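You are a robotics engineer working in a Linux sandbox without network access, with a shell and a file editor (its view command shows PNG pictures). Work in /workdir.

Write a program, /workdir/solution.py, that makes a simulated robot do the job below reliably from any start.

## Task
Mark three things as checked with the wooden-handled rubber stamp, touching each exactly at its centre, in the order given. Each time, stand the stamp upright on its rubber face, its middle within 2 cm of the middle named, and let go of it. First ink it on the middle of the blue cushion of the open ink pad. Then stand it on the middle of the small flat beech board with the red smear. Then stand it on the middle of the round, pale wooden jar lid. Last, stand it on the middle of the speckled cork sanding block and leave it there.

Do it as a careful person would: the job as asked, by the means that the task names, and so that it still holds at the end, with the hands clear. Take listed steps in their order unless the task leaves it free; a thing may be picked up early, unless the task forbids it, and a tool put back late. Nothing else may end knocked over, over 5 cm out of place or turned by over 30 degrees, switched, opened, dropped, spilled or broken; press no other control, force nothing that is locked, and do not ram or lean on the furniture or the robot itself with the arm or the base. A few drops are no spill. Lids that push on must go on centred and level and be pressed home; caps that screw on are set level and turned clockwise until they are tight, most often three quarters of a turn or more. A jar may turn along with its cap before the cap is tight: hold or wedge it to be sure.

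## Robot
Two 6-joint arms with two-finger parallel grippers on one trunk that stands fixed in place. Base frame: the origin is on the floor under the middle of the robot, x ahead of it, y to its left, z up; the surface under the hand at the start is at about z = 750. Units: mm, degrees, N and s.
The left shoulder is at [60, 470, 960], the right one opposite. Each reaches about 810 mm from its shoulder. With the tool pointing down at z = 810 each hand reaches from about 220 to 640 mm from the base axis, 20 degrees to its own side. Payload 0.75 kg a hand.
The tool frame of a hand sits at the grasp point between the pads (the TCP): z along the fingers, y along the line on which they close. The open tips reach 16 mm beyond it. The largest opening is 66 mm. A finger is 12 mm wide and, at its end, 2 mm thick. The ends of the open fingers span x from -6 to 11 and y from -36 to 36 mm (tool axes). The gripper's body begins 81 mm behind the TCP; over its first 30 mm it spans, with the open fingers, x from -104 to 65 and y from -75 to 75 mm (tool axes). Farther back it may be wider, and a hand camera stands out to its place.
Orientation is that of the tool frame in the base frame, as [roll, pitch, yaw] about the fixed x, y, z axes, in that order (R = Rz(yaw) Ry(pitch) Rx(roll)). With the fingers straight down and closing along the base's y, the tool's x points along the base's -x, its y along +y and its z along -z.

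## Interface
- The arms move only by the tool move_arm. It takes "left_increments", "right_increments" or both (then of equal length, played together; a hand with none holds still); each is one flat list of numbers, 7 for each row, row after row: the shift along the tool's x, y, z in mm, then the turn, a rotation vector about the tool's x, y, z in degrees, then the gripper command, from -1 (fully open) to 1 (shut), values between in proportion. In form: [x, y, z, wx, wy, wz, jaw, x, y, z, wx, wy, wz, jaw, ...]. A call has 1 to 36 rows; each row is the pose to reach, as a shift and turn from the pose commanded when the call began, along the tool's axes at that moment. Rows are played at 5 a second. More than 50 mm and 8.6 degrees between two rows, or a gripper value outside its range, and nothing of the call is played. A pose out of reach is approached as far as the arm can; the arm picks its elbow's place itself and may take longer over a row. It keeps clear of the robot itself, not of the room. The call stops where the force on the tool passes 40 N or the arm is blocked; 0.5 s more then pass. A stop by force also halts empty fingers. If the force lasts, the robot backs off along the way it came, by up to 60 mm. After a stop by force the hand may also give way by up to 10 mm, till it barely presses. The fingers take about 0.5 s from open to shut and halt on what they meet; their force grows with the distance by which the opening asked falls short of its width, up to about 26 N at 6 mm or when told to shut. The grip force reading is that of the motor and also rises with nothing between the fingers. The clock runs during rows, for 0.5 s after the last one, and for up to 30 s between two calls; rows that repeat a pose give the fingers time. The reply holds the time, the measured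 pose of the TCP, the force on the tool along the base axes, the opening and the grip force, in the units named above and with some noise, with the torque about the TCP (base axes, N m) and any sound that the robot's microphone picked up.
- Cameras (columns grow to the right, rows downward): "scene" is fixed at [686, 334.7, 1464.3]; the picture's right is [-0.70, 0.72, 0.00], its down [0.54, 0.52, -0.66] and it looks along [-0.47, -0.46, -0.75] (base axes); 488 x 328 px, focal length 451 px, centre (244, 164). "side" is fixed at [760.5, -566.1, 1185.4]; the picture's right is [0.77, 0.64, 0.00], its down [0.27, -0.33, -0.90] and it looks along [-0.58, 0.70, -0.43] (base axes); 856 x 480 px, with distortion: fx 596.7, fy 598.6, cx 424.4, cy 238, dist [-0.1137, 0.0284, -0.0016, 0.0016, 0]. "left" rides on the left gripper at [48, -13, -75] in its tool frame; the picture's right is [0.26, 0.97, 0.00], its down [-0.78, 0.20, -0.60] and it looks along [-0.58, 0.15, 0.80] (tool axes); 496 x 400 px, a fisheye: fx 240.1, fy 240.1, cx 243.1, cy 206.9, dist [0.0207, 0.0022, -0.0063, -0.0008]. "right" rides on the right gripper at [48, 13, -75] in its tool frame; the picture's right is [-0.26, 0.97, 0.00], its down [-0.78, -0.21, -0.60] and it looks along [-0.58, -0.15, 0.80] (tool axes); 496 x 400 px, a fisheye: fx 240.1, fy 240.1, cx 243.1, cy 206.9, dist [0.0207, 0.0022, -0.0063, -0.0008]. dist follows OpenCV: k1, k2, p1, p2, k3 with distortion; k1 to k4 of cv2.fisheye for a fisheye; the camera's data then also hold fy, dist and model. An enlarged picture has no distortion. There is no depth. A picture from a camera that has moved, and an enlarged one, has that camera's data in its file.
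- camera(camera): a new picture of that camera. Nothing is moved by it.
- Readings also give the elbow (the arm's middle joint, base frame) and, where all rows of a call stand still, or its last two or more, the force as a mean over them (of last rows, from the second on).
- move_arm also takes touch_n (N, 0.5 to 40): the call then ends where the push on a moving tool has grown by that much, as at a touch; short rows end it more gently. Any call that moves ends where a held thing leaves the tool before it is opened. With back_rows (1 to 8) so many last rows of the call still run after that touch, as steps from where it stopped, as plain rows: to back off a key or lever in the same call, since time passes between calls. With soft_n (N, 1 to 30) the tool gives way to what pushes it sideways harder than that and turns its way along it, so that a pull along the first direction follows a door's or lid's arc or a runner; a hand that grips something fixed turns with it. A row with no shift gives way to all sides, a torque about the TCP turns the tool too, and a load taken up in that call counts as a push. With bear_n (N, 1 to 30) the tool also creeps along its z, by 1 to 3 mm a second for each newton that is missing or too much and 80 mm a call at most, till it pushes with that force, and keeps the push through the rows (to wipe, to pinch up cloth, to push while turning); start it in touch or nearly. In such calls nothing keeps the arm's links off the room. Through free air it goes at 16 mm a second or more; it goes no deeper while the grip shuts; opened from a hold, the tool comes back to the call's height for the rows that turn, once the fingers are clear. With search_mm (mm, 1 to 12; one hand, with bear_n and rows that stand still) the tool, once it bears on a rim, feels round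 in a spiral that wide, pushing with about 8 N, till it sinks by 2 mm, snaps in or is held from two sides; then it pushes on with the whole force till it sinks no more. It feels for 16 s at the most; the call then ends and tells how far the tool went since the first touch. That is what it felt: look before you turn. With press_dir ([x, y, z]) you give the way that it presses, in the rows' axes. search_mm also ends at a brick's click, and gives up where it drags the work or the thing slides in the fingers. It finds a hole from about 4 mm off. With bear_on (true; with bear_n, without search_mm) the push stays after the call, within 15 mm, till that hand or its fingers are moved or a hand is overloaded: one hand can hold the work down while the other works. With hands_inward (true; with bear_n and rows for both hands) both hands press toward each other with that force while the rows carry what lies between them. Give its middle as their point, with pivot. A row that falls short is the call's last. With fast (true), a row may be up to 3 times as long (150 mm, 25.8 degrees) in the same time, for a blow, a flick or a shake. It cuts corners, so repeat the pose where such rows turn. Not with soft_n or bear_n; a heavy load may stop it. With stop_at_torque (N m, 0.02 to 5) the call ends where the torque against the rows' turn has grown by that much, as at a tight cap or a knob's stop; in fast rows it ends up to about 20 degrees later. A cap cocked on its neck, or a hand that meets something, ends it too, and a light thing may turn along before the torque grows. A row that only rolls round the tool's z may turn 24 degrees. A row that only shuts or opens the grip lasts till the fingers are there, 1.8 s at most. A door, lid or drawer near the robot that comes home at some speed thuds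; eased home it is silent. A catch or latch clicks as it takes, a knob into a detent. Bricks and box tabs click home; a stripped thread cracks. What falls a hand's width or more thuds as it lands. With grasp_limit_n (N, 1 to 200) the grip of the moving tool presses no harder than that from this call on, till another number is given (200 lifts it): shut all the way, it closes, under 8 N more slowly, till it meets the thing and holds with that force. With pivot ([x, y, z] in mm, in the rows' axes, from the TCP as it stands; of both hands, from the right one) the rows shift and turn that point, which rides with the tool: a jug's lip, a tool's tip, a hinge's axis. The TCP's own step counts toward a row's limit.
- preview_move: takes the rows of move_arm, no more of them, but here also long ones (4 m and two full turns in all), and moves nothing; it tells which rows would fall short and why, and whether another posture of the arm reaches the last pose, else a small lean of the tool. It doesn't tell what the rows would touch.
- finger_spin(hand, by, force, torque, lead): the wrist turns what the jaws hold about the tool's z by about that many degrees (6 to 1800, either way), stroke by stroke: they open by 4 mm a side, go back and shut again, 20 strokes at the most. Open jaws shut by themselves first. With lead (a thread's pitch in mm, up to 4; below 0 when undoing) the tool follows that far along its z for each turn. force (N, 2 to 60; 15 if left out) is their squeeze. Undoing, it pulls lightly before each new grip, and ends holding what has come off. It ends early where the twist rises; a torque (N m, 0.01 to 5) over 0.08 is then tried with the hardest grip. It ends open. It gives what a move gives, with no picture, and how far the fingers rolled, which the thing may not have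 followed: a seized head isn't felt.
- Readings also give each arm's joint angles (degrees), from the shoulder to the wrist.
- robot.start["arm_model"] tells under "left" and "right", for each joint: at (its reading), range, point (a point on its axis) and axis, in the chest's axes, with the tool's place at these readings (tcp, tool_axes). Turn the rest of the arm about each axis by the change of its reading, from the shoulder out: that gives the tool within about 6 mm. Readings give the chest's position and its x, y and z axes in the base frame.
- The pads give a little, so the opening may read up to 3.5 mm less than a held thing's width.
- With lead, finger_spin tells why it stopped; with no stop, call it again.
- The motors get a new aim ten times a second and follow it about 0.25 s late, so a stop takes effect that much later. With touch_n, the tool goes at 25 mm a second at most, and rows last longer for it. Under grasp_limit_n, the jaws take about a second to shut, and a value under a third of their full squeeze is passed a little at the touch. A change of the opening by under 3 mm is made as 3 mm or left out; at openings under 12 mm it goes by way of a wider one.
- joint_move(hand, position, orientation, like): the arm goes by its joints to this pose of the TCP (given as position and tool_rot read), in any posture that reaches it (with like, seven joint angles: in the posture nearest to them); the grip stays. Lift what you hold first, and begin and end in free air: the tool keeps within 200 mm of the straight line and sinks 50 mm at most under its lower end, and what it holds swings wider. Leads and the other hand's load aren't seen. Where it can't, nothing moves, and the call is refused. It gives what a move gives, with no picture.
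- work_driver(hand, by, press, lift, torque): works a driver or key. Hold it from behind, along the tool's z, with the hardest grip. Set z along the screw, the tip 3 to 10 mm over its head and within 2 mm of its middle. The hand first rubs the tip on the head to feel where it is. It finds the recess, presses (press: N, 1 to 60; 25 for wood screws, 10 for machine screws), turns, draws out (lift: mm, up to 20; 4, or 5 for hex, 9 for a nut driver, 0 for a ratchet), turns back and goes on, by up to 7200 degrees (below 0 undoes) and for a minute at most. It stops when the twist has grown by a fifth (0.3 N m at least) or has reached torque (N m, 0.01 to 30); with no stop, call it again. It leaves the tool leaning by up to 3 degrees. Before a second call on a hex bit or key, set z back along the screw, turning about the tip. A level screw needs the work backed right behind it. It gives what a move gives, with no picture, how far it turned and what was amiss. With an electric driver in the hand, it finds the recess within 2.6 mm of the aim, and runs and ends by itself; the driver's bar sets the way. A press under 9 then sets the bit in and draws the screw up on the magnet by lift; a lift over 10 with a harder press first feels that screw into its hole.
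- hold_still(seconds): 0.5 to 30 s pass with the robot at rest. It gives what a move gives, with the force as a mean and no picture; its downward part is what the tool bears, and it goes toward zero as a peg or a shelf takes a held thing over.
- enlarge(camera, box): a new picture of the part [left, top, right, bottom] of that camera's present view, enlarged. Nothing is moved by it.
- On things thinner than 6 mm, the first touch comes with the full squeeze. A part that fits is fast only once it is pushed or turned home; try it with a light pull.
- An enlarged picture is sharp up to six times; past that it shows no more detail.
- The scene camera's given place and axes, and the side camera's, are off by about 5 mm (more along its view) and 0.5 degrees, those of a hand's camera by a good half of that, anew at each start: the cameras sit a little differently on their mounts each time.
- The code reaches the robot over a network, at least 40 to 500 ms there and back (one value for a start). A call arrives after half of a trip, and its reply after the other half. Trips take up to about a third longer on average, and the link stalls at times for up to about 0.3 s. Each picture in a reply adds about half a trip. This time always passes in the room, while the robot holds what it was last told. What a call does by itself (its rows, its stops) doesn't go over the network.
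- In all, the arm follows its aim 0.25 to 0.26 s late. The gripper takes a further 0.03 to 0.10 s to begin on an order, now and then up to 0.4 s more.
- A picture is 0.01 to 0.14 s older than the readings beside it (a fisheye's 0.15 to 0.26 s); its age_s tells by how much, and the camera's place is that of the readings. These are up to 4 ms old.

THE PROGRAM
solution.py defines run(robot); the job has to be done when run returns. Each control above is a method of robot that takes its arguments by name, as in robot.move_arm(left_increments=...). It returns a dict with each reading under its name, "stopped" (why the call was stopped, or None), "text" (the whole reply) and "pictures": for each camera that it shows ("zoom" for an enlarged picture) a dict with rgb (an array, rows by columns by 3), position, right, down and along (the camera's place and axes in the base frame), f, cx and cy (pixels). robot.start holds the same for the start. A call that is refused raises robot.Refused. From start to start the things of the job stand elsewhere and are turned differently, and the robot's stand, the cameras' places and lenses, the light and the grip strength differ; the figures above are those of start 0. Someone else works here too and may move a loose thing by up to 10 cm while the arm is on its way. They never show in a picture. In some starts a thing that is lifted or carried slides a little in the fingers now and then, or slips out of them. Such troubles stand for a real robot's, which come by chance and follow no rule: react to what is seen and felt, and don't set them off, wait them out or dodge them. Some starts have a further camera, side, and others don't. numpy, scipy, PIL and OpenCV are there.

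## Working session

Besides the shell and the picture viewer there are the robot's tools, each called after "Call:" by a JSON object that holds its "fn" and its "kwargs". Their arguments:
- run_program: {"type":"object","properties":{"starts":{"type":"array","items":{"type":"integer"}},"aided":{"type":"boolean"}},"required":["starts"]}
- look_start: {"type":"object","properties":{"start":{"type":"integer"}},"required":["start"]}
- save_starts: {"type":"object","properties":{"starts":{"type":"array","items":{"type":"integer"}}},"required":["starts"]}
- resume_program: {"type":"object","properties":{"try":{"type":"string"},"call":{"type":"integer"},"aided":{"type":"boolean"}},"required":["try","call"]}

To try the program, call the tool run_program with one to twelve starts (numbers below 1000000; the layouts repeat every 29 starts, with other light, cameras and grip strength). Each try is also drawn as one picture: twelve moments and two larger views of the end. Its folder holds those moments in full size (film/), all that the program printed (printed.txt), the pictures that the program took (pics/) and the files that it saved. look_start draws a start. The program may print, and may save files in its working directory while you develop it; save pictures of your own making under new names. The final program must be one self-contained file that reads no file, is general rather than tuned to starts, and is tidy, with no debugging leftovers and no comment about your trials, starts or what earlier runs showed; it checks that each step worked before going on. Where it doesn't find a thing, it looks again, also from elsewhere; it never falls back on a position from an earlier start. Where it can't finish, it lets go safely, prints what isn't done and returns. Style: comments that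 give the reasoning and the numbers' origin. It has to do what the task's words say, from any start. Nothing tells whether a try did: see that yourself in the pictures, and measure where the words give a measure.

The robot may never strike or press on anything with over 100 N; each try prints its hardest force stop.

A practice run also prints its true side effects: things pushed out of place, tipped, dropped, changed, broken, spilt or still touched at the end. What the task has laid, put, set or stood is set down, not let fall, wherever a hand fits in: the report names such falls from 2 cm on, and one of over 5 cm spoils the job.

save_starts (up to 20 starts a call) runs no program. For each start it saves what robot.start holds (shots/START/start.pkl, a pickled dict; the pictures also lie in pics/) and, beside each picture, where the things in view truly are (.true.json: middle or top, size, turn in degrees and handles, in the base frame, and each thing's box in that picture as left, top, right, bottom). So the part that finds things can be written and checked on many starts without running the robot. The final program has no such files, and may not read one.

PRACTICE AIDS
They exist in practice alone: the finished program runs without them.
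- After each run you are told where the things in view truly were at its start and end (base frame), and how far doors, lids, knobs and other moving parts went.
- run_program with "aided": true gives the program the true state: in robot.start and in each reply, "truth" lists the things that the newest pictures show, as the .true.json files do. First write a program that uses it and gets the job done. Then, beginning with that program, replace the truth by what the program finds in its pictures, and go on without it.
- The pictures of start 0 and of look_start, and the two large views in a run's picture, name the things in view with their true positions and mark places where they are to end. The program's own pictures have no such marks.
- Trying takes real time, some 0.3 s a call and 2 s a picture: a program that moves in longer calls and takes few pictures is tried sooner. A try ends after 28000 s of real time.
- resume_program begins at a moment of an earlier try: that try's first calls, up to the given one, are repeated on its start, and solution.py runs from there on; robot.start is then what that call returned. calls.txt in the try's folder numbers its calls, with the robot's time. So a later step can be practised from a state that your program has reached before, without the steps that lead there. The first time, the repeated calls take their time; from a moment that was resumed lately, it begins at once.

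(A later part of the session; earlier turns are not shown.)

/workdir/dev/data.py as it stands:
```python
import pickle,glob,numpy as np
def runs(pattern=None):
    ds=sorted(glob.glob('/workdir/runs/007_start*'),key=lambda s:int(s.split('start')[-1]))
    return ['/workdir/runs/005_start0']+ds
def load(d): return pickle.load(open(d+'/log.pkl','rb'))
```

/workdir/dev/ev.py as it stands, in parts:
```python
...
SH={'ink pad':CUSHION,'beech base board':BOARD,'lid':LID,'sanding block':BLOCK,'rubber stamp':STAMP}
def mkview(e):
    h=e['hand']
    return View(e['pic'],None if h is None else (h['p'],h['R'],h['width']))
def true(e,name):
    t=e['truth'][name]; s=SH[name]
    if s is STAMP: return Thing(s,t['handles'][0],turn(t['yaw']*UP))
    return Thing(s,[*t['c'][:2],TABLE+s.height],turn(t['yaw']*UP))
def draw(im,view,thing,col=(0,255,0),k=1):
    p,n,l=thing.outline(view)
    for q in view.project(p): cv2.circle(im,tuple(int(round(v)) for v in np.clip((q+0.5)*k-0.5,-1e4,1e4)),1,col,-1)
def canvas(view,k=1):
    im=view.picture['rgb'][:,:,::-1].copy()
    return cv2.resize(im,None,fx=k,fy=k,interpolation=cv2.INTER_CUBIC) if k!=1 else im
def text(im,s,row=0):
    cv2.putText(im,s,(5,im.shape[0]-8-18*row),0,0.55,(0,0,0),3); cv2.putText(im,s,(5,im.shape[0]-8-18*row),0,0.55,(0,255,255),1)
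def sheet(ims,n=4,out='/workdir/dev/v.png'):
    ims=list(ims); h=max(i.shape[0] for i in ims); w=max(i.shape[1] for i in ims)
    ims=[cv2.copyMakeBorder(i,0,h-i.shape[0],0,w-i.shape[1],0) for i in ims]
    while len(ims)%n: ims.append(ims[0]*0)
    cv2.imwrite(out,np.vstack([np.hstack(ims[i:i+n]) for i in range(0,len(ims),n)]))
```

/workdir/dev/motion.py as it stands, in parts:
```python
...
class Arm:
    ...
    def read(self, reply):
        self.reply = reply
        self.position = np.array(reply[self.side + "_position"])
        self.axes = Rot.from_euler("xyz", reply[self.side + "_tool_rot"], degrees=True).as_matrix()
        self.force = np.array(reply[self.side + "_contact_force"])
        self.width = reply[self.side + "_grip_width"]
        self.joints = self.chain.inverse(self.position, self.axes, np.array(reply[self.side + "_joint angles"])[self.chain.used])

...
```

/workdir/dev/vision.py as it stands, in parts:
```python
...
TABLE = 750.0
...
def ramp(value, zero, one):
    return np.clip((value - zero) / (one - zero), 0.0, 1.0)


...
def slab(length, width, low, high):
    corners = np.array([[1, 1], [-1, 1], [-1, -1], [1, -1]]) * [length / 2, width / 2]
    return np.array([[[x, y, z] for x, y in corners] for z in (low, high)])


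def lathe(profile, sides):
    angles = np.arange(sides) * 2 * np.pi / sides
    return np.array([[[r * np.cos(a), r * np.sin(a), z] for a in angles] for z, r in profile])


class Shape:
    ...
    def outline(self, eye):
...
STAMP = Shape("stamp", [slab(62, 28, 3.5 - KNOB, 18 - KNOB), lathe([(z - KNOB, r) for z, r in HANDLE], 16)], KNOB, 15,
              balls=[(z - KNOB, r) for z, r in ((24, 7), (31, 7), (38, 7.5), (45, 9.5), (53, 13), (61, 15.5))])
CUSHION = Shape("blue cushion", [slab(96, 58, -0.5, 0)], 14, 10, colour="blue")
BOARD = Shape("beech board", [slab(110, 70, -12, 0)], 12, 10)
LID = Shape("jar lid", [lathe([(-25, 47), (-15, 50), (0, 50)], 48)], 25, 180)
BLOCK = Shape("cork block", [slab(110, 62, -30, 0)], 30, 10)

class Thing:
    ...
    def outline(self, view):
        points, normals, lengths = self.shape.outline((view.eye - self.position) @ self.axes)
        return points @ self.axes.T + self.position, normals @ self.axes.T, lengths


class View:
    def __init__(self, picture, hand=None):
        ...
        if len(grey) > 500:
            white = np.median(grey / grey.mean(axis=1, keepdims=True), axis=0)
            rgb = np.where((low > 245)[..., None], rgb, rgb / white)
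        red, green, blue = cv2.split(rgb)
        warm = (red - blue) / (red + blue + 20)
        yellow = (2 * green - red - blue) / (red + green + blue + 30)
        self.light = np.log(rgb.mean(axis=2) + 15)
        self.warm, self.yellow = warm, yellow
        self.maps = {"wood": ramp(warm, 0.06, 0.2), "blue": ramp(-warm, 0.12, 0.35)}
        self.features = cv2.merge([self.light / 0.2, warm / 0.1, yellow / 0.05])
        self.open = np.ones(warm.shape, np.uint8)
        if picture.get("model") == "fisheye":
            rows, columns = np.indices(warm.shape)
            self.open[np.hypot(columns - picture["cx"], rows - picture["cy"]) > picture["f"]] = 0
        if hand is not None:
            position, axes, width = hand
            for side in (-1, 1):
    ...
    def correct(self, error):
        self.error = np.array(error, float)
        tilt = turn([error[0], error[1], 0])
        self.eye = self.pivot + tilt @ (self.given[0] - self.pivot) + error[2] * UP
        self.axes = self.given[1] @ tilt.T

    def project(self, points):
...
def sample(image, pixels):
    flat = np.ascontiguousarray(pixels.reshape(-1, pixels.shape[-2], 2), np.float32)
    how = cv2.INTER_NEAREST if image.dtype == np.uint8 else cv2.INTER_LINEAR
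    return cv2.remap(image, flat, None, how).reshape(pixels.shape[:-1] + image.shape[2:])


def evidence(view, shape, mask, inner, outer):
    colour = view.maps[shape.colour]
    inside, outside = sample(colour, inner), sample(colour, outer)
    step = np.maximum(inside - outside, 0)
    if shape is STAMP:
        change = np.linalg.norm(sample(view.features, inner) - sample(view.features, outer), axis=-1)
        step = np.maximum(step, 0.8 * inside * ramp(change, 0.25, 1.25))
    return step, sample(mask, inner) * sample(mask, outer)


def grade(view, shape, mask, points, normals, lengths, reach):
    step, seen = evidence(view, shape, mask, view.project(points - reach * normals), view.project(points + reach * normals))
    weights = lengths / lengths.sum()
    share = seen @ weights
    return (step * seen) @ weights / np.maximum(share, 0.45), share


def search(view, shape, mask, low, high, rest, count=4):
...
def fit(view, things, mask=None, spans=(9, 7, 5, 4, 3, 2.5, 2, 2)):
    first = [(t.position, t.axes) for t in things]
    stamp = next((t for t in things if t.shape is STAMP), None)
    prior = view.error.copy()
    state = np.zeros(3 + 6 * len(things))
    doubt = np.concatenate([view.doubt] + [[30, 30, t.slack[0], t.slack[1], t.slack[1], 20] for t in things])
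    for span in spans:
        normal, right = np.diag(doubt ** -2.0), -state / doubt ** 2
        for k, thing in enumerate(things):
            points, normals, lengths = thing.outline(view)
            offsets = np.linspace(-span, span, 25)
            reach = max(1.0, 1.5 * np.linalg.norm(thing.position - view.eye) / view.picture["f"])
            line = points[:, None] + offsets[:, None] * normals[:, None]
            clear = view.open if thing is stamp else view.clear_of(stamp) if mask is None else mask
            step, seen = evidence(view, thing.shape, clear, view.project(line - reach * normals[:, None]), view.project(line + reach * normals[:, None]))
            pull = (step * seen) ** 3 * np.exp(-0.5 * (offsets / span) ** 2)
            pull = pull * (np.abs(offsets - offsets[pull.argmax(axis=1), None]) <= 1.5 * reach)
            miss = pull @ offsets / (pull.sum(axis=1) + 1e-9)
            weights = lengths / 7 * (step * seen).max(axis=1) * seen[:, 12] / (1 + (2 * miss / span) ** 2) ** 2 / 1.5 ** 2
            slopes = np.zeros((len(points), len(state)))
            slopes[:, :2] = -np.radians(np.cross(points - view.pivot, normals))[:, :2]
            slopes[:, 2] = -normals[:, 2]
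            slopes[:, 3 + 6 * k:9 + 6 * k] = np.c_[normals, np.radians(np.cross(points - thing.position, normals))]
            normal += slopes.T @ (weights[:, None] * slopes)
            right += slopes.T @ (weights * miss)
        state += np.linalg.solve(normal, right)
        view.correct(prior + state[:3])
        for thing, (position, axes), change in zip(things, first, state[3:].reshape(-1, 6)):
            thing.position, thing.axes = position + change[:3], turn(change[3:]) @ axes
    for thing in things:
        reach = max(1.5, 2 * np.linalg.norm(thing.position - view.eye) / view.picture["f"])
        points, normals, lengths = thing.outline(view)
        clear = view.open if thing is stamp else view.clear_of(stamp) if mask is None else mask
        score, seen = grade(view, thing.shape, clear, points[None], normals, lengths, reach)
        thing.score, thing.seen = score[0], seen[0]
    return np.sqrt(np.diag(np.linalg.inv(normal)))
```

View /workdir/dev/v.png

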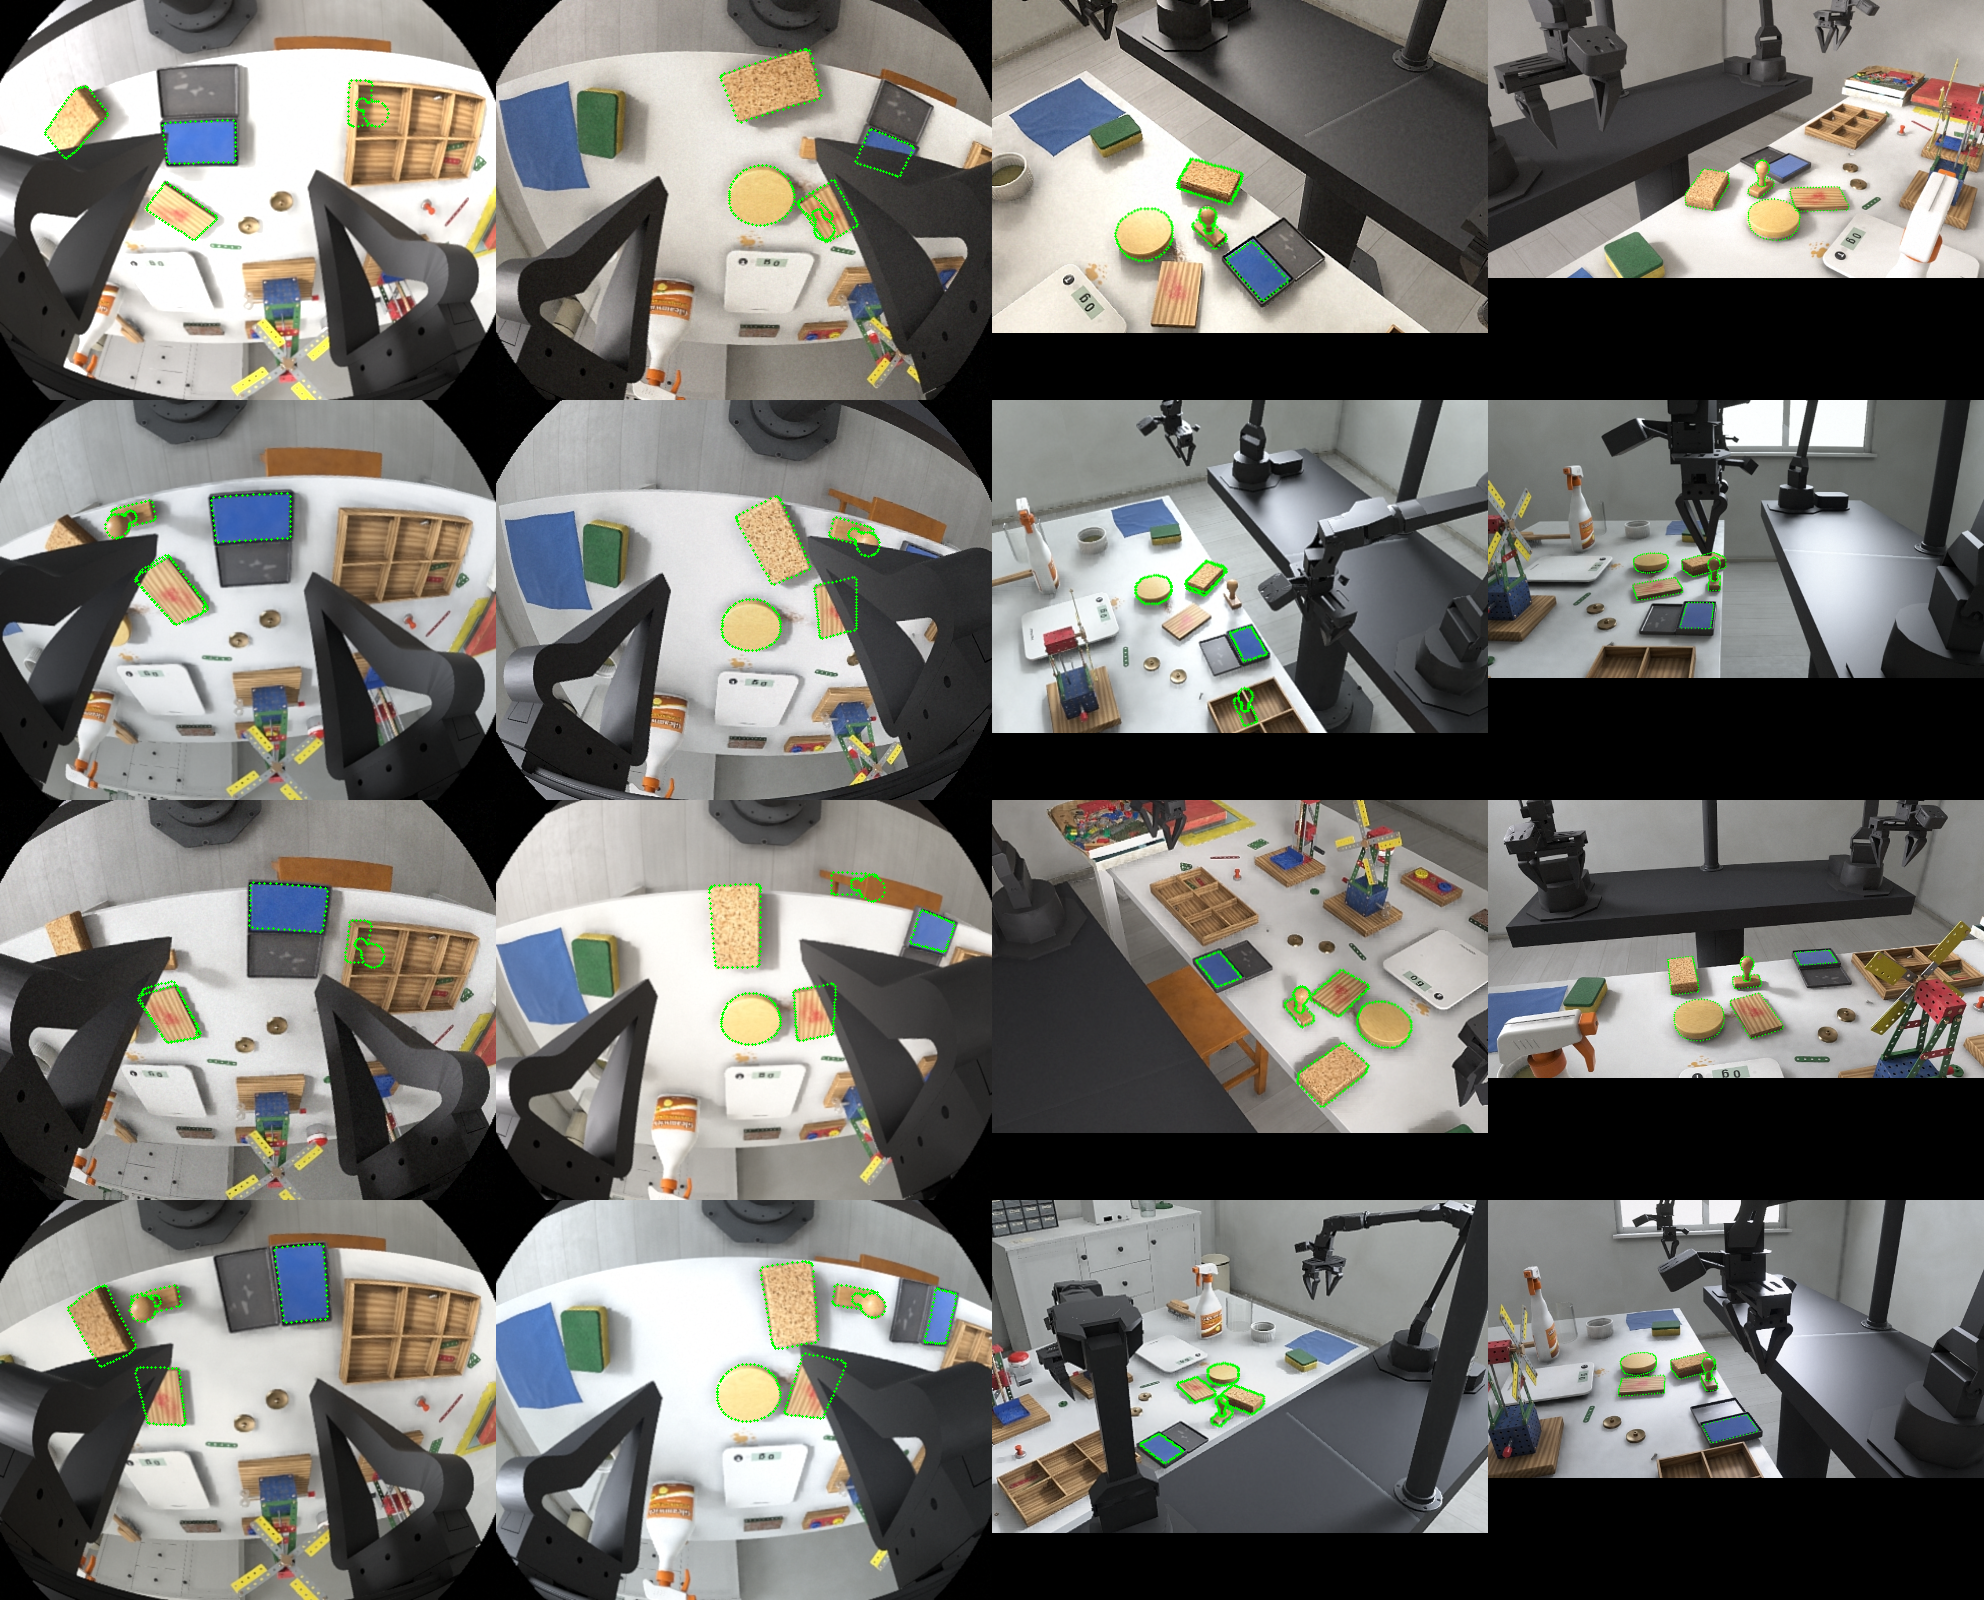

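```bash
cd /workdir/dev; python3 - <<'EOF'
s=open('vision.py').read()
s=s.replace('''self.maps = {"wood": ramp(warm, 0.06, 0.2), "blue": ramp(-warm, 0.12, 0.35)}''','''self.maps = {"wood": ramp(warm, 0.03, 0.33), "blue": ramp(-warm, 0.05, 0.45)}''')
s=s.replace('''    step = np.maximum(inside - outside, 0)
    if shape is STAMP:
        change = np.linalg.norm(sample(view.features, inner) - sample(view.features, outer), axis=-1)
        step = np.maximum(step, 0.8 * inside * ramp(change, 0.25, 1.25))
''','''    step = np.maximum(inside - outside, 0)
    if shape is STAMP:
        change = np.linalg.norm(sample(view.features, inner) - sample(view.features, outer), axis=-1)
        step = np.maximum(step, 0.45 * ramp(inside, 0.4, 0.7) * np.tanh(change))
''')
s=s.replace("return (step * seen) @ weights / np.maximum(share, 0.45), share","return (ramp(step, 0.1, 0.5) * seen) @ weights / np.maximum(share, 0.45), share")
s=s.replace("state = np.zeros(3 + 6 * len(things))","state = np.zeros(4 + 6 * len(things))")
s=s.replace("doubt = np.concatenate([view.doubt] + [","doubt = np.concatenate([view.doubt, [0.5]] + [")
s=s.replace('''            reach = max(1.0, 1.5 * np.linalg.norm(thing.position - view.eye) / view.picture["f"])
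            line = points[:, None] + offsets[:, None] * normals[:, None]
''','''            pixel = np.linalg.norm(thing.position - view.eye) / view.picture["f"]
            reach = max(1.0, 1.5 * pixel)
            line = points[:, None] + (offsets + state[3] * pixel)[:, None] * normals[:, None]
''')
s=s.replace("slopes[:, 3 + 6 * k:9 + 6 * k]","slopes[:, 3] = pixel\n            slopes[:, 4 + 6 * k:10 + 6 * k]")
s=s.replace("state[3:].reshape(-1, 6)","state[4:].reshape(-1, 6)")
s=s.replace("/ 1.5 ** 2\n","/ (1 + pixel) ** 2\n")
s=s.replace("    return np.sqrt(np.diag(np.linalg.inv(normal)))","    view.swell = state[3]\n    return np.sqrt(np.diag(np.linalg.inv(normal)))")
open('vision.py','w').write(s)
EOF
cat > t2.py <<'EOF'
from ev import *
for d in runs():
    for e in load(d):
        if e['tag']=='survey':
            v=mkview(e); ts=[]; tts=[]
            for name,s in SH.items():
                tt=true(e,name); best=None
                for t in search(v,s,v.open,tt.position[:2]-40,tt.position[:2]+40,(TABLE+s.height,np.eye(3)),2):
                    fit(v,[t]); v.correct([0,0,0])
                    if t.score>0.7 and t.seen>0.7 and(best is None or t.score>best.score): best=t
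                if best: best.position[2]=TABLE+s.height; ts.append(best); tts.append(tt)
            if not ts: continue
            fit(v,ts)
            print(d[-7:],e['cam'].ljust(5),v.error,'%.2f'%v.swell,' '.join('%s %.2f %s'%(t.shape.name[:4],t.score,np.round(t.position-tt.position)[:2].astype(int)) for t,tt in zip(ts,tts)))
EOF
python3 t2.py
```

```text
_start0 left  [-1.  -1.1  0.3] -0.11 blue 0.63 [10  2] beec 0.98 [22  1]
_start0 right [ 0.3 -0.   1. ] -0.02 jar  0.95 [6 9] cork 1.00 [1 5]
_start0 scene [-0.1  0.1  0.7] -0.26 blue 0.62 [0 7] beec 0.88 [-2  3] jar  0.73 [-4 -1] cork 0.99 [-7  0] stam 0.92 [-5  0]
_start0 side  [0.2 0.2 1. ] -0.35 beec 0.95 [-1  5] cork 0.93 [-6  6] stam 0.88 [-3  4]
_start1 left  [-0.3  0.9 -1.8] 0.21 blue 0.63 [-15 -16] stam 0.89 [-10 -17]
_start1 right [ 0.7 -0.2  2. ] -0.16 jar  0.97 [19  4] cork 0.97 [12  8]
_start1 scene [-0.1  0.   0.4] -0.40 blue 0.69 [ 3 -4] cork 0.92 [ -3 -15] stam 0.73 [ -3 -12]
_start1 side  [-0.4 -0.   1.3] -0.55 beec 0.98 [  7 -24] jar  0.92 [ 10 -37] cork 0.97 [  3 -28] stam 0.76 [  4 -22]
_start2 left  [-2.1  1.2 -4.6] 0.50 blue 0.87 [-5 -5]
_start2 right [ 0.6 -0.9  1.6] -0.15 blue 0.98 [-20 -24] jar  0.89 [15  2] cork 0.94 [ 10 -10]
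_start2 scene [ 0.1 -0.2  1.5] -0.47 blue 0.68 [-6  9] beec 0.99 [ 1 12] jar  1.00 [ 1 12] cork 0.98 [ 1 10] stam 0.89 [ 1 11]
_start2 side  [-0.   0.2  1. ] -0.23 beec 1.00 [-11   2] jar  0.87 [-11   0] cork 0.99 [-16   0] stam 0.93 [-13   2]
_start3 left  [-2.5  0.9 -4.2] 0.45 blue 1.00 [ -4 -18] stam 0.84 [  4 -14]
_start3 right [ 1.5 -0.4  3.8] -0.40 jar  0.91 [ 9 -6] cork 0.87 [  5 -20] stam 0.80 [ -5 -24]
_start3 scene [-0.1 -0.1  0.4] -0.48 blue 0.68 [3 7] beec 0.97 [10  1] jar  0.84 [16 -3] cork 0.88 [11  1] stam 0.80 [9 0]
_start3 side  [-0.4  0.1  2.3] -0.46 cork 0.88 [ -1 -18]
_start4 left  [-1.   1.5 -1.1] 0.13 blue 0.59 [ -1 -19] stam 0.80 [  4 -20]
_start4 right [ 0.5 -1.1  4.2] -0.34 jar  0.93 [  4 -26] cork 0.97 [  3 -21] stam 0.81 [ 11 -26]
_start4 scene [ 0.1 -0.1  1.4] -0.47 blue 0.66 [-6  7] beec 1.00 [3 9] jar  0.97 [6 8] cork 0.99 [3 6] stam 0.87 [3 8]
_start4 side  [-0.3 -0.1  1.3] -0.54 blue 0.55 [-6 -3] beec 0.93 [  0 -14] jar  0.99 [  2 -22] cork 1.00 [ -1 -20] stam 0.87 [ -1 -12]
_start5 left  [-0.4  3.  -3.2] 0.40 blue 0.99 [-29 -25]
_start5 right [-0.   0.3  1.6] -0.20 jar  0.88 [9 8] cork 0.92 [3 8]
_start5 scene [-0.1  0.   0.8] -0.35 blue 0.85 [4 4] cork 0.76 [3 2] stam 0.89 [3 1]
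_start5 side  [-0.2 -0.   0.4] -0.37 beec 0.93 [  7 -28] jar  0.97 [ 11 -46] cork 1.00 [  4 -39] stam 0.85 [  5 -25]
_start6 left  [-2.3 -0.8 -2.4] 0.26 blue 0.96 [-11 -13] beec 0.80 [-2 -8]
_start6 right [ 0.4 -1.7  1. ] -0.12 beec 1.00 [ 6 -4] jar  0.93 [12 -8] cork 0.96 [  8 -13]
_start6 scene [0.1 0.1 1.2] -0.49 blue 0.72 [-9 -5] beec 1.00 [-14  -3] jar  1.00 [-17  -3] cork 0.98 [-21  -2] stam 0.90 [-16  -2]
_start6 side  [-0.3  0.   1.3] -0.53 beec 0.99 [  7 -20] jar  0.70 [  8 -35] cork 0.99 [  4 -29] stam 0.79 [  4 -19]
_start7 left  [ 0.2 -0.1 -2.8] 0.31 blue 0.61 [ -4 -15] stam 0.86 [  0 -22]
_start7 right [-1.3 -1.   1.6] -0.07 blue 0.77 [ -3 -15] jar  0.85 [ -3 -12] cork 0.98 [-4 -9] stam 0.80 [ -1 -10]
_start7 scene [-0.1 -0.1  1.2] -0.61 blue 0.64 [0 0] beec 0.99 [ 6 -5] jar  1.00 [ 8 -6] cork 0.96 [ 7 -6] stam 0.93 [ 6 -6]
_start7 side  [0.3 0.2 2.8] -0.55 beec 0.82 [2 5] cork 0.89 [0 4] stam 0.92 [2 3]
_start8 left  [ 1.3  2.1 -5.4] 0.61 blue 0.99 [-5 16]
_start8 right [-0.2  1.8  2.5] -0.35 jar  0.95 [ 8 12] cork 0.95 [9 4] stam 0.76 [3 5]
_start8 scene [-0.1  0.   0.7] -0.29 blue 0.71 [ 5 -6] beec 0.99 [ 0 -6] jar  0.92 [ 0 -8] cork 0.98 [ -1 -10] stam 0.90 [  0 -10]
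_start9 left  [-2.1  2.7 -3.8] 0.42 blue 1.00 [-8 -7] stam 0.83 [-5 -2]
_start9 right [0.7 1.8 3.4] -0.32 jar  0.94 [ 6 16] cork 0.96 [4 5] stam 0.85 [-7  1]
_start9 scene [0.  0.2 1.5] -0.56 blue 0.68 [5 4] beec 1.00 [-2  5] jar  0.95 [-4  5] cork 0.91 [-4  5] stam 0.92 [-2  4]
_start9 side  [-0.3  0.1  1.4] -0.41 blue 0.57 [-6 -1] cork 0.97 [-11 -14] stam 0.93 [-8 -8]
start10 left  [-2.2 -0.  -1.3] 0.01 blue 0.77 [ 4 -8] beec 0.99 [16 -4] stam 0.73 [13 -8]
start10 right [ 1.7 -1.7  3.5] -0.36 jar  0.81 [1 7] cork 0.93 [0 5]
start10 scene [-0.   0.1  0.4] -0.42 blue 0.85 [ 7 -5] beec 0.99 [ 4 -2] jar  0.99 [ 2 -2] cork 0.97 [ 2 -1] stam 0.91 [ 3 -2]
start10 side  [0.2 0.2 1.8] -0.41 beec 1.00 [-1 11] jar  0.79 [-3  9] cork 1.00 [-4  9] stam 0.93 [-4 10]
start11 left  [-0.2 -1.  -0.7] 0.06 blue 0.75 [13 14] beec 0.97 [21 16]
start11 right [-0.1 -1.8  2.7] -0.25 jar  0.90 [ 7 12] cork 0.97 [4 9]
start11 scene [-0.1  0.1  1. ] -0.37 blue 0.58 [-13  -6] beec 0.99 [-13 -11] jar  0.80 [-15 -16] cork 1.00 [-19 -16] stam 0.91 [-17 -13]
start11 side  [-0.   0.2  0.9] -0.53 beec 0.97 [-13   3] cork 0.94 [-20   1] stam 0.92 [-14   3]
start12 left  [-2.1 -0.4 -3.2] 0.35 blue 0.99 [-13  -6] cork 1.00 [-11 -14] stam 0.87 [-10  -4]
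start12 right [ 0.  -0.3  2.3] -0.09 blue 0.91 [-19 -18] jar  0.92 [ 2 -2] cork 1.00 [ 4 -9] stam 0.86 [ -9 -12]
start12 scene [-0.2  0.2  1.4] -0.56 blue 0.66 [ 7 -2] beec 0.85 [ 2 -8] cork 0.99 [  0 -12] stam 0.94 [ 3 -8]
start12 side  [ 0.2 -0.2  2.3] -0.51 beec 1.00 [11  6] jar  0.73 [11  4] cork 0.84 [10  4] stam 0.77 [9 5]
```

```bash
cd /workdir/dev; cat > t3.py <<'EOF'
from ev import *
ims=[]
for di,tag,cam,name in [(0,'survey','left','ink pad'),(1,'survey','left','ink pad'),(4,'survey','left','ink pad'),(3,'over','left','ink pad'),(3,'left','left','ink pad'),(7,'left','left','ink pad'),(0,'survey','right','lid'),(10,'survey','right','lid'),(3,'far','right','lid'),(0,'survey','scene','lid'),(6,'survey','side','lid'),(3,'survey','right','rubber stamp')]:
    e=[e for e in load(runs()[di]) if e['tag']==tag and e['cam']==cam][0]
    v=mkview(e); tt=true(e,name); s=tt.shape
    t=search(v,s,v.open,tt.position[:2]-40,tt.position[:2]+40,(TABLE+s.height,np.eye(3)),1)[0]
    fit(v,[t]); c=v.project(t.position); r=int(np.abs(v.project(t.outline(v)[0])-c).max()*1.25)
    k=480/(2*r); im=canvas(v,k); draw(im,v,t,k=k)
    im=cv2.getRectSubPix(im,(480,480),tuple(c*k)); text(im,'%.2f %s %.2f'%(t.score,v.error,v.swell)); ims.append(im)
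sheet(ims)
EOF
python3 t3.py
```

```text
(no output)
```

View /workdir/dev/v.png

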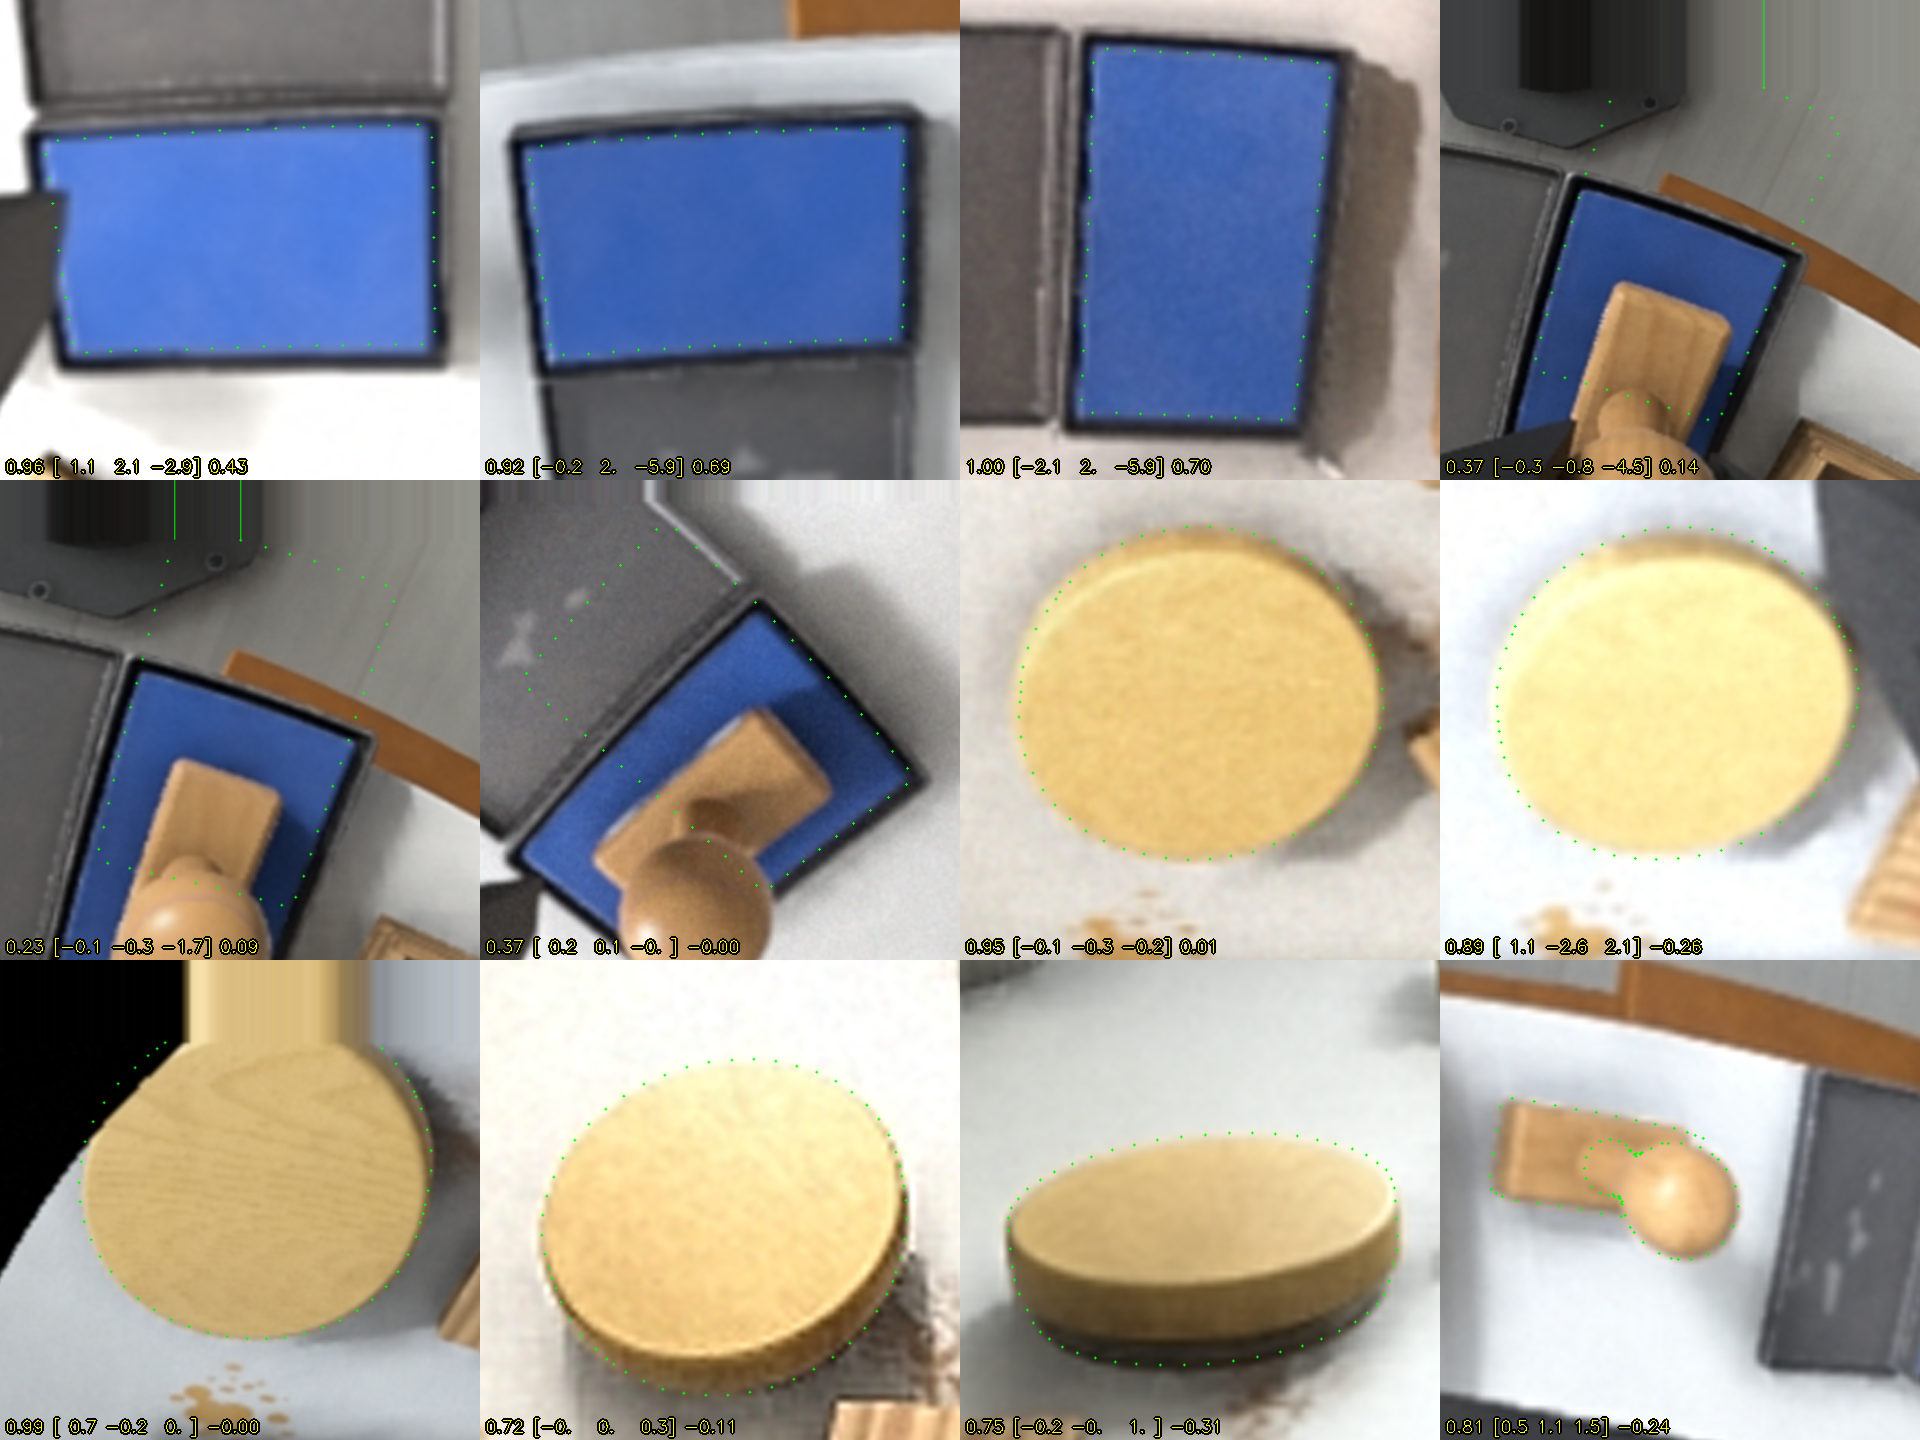

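```bash
cd /workdir/dev; cat > t4.py <<'EOF'
from ev import *
E=[e for d in runs() for e in load(d) if e['tag']=='survey']
V=[mkview(e) for e in E]
def trial(name,s):
    r=[]
    for e,v in zip(E,V):
        v.correct([0,0,0]); tt=true(e,name)
        c=search(v,s,v.open,tt.position[:2]-35,tt.position[:2]+35,(TABLE+s.height,np.eye(3)),1)
        if not c: continue
        t=c[0]; fit(v,[t])
        if t.score>0.7 and t.seen>0.8: r.append((e['cam'] in('left','right'),v.error[2],v.swell,t.score))
    r=np.array(r)
    return ' | '.join('n=%d dz %.1f swell %.2f score %.2f'%(len(q),*q[:,1:].mean(0)) for q in (r[r[:,0]==1],r[r[:,0]==0]))
for L,W in((96,58),(99,61),(101,63),(103,65)): print('cushion',L,W,trial('ink pad',Shape('c',[slab(L,W,-0.5,0)],14,10,colour='blue')))
for r,b in((50,0),(50,1.5),(49,1.5)): print('lid',r,b,trial('lid',Shape('c',[lathe([(-15,r),(-b-.01,r),(0,r-b)],48)],25,180)))
for L,W in((110,70),(108,68)): print('board',L,W,trial('beech base board',Shape('c',[slab(L,W,-12,0)],12,10)))
for L,W in((110,62),(108,60),(106,58)): print('block',L,W,trial('sanding block',Shape('c',[slab(L,W,-30,0)],30,10)))
EOF
python3 t4.py
```

```text
cushion 96 58 n=14 dz -4.0 swell 0.50 score 0.95 | n=15 dz -1.0 swell 0.42 score 0.92
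cushion 99 61 n=14 dz -2.4 swell 0.31 score 1.00 | n=22 dz -0.8 swell 0.28 score 0.92
cushion 101 63 n=14 dz -0.9 swell 0.12 score 1.00 | n=22 dz -0.5 swell 0.15 score 0.94
cushion 103 65 n=14 dz 0.7 swell -0.08 score 1.00 | n=22 dz 0.0 swell -0.01 score 0.92
lid 50 0 n=13 dz 0.5 swell -0.06 score 0.92 | n=22 dz 0.5 swell -0.15 score 0.93
lid 50 1.5 n=13 dz 0.2 swell -0.02 score 0.92 | n=23 dz 0.3 swell -0.08 score 0.93
lid 49 1.5 n=13 dz -0.5 swell 0.05 score 0.92 | n=23 dz -0.2 swell 0.05 score 0.93
board 110 70 n=2 dz 0.2 swell -0.17 score 0.99 | n=21 dz 0.7 swell -0.22 score 0.95
board 108 68 n=2 dz -0.1 swell -0.10 score 1.00 | n=22 dz 0.1 swell -0.05 score 0.95
block 110 62 n=13 dz 2.0 swell -0.18 score 0.95 | n=25 dz 1.4 swell -0.40 score 0.94
block 108 60 n=13 dz 0.1 swell 0.02 score 0.97 | n=25 dz 0.8 swell -0.25 score 0.97
block 106 58 n=13 dz -1.8 swell 0.21 score 0.95 | n=25 dz 0.2 swell -0.10 score 0.97
```

```bash
cd /workdir/dev; python3 - <<'EOF'
s=open('vision.py').read()
s=s.replace("slab(96, 58, -0.5, 0)","slab(102, 64, -0.5, 0)").replace("slab(110, 70, -12, 0)","slab(109, 69, -12, 0)").replace("slab(110, 62, -30, 0)","slab(108, 60, -30, 0)").replace("[(-25, 47), (-15, 50), (0, 50)]","[(-15, 50), (-2, 50), (0, 48)]")
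open('vision.py','w').write(s)
EOF
cat > t5.py <<'EOF'
from ev import *
import pickle
R=[]; ims=[]
for d in runs():
    for e in load(d):
        if e['tag'] in('far','near','around','left'):
            v=mkview(e); tt=true(e,'rubber stamp'); t0=time.time()
            c=search(v,STAMP,v.open,tt.position[:2]-110,tt.position[:2]+110,(tt.position[2],np.eye(3)),4)
            res=[]
            for t in c:
                v.correct([0,0,0]); s0=t.score; fit(v,[t]); res.append((t.score,s0,t,v.error,np.linalg.norm(t.position-tt.position),abs((t.yaw-tt.yaw+90)%180-90)))
            res.sort(key=lambda r:-r[0])
            good=[r for r in res if r[4]<20 and r[5]<10]; bad=[r for r in res if r[4]>=25]
            ok=res[0][4]<20 and res[0][5]<10
            R.append((tt.position[2],e['tag'],ok,good[0][0] if good else 0,bad[0][0] if bad else 0,time.time()-t0))
            if not ok or res[0][0]<0.68:
                im=canvas(v); v.correct(res[0][3]); draw(im,v,res[0][2]); text(im,'%s %s %.2f/%.2f d%d y%d'%(d[-7:],e['tag'],res[0][0],res[0][1],res[0][4],res[0][5])); ims.append(im)
for z in sorted(set(round(r[0]/6) for r in R)):
    q=[r for r in R if round(r[0]/6)==z]
    print(z*6,len(q),'ok',sum(r[2] for r in q),'good',np.percentile([r[3] for r in q],[0,10,50])*100,'bad',np.percentile([r[4] for r in q],[50,90,100])*100,'t %.2f'%np.mean([r[5] for r in q]))
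print(len(ims)); sheet(ims[:16])
EOF
python3 t5.py
```

```text
810 39 ok 38 good [ 0.  68.  76.7] bad [42.1 54.8 71.5] t 0.19
822 52 ok 35 good [ 0.   0.  63.2] bad [52.8 60.5 77.3] t 0.21
828 52 ok 49 good [ 0.  61.  71.6] bad [49.7 68.1 78.1] t 0.20
834 52 ok 31 good [ 0.  46.2 58.1] bad [50.3 67.7 81.9] t 0.16
840 13 ok 3 good [ 0.   0.  50.7] bad [55.1 61.7 63. ] t 0.18
129
```

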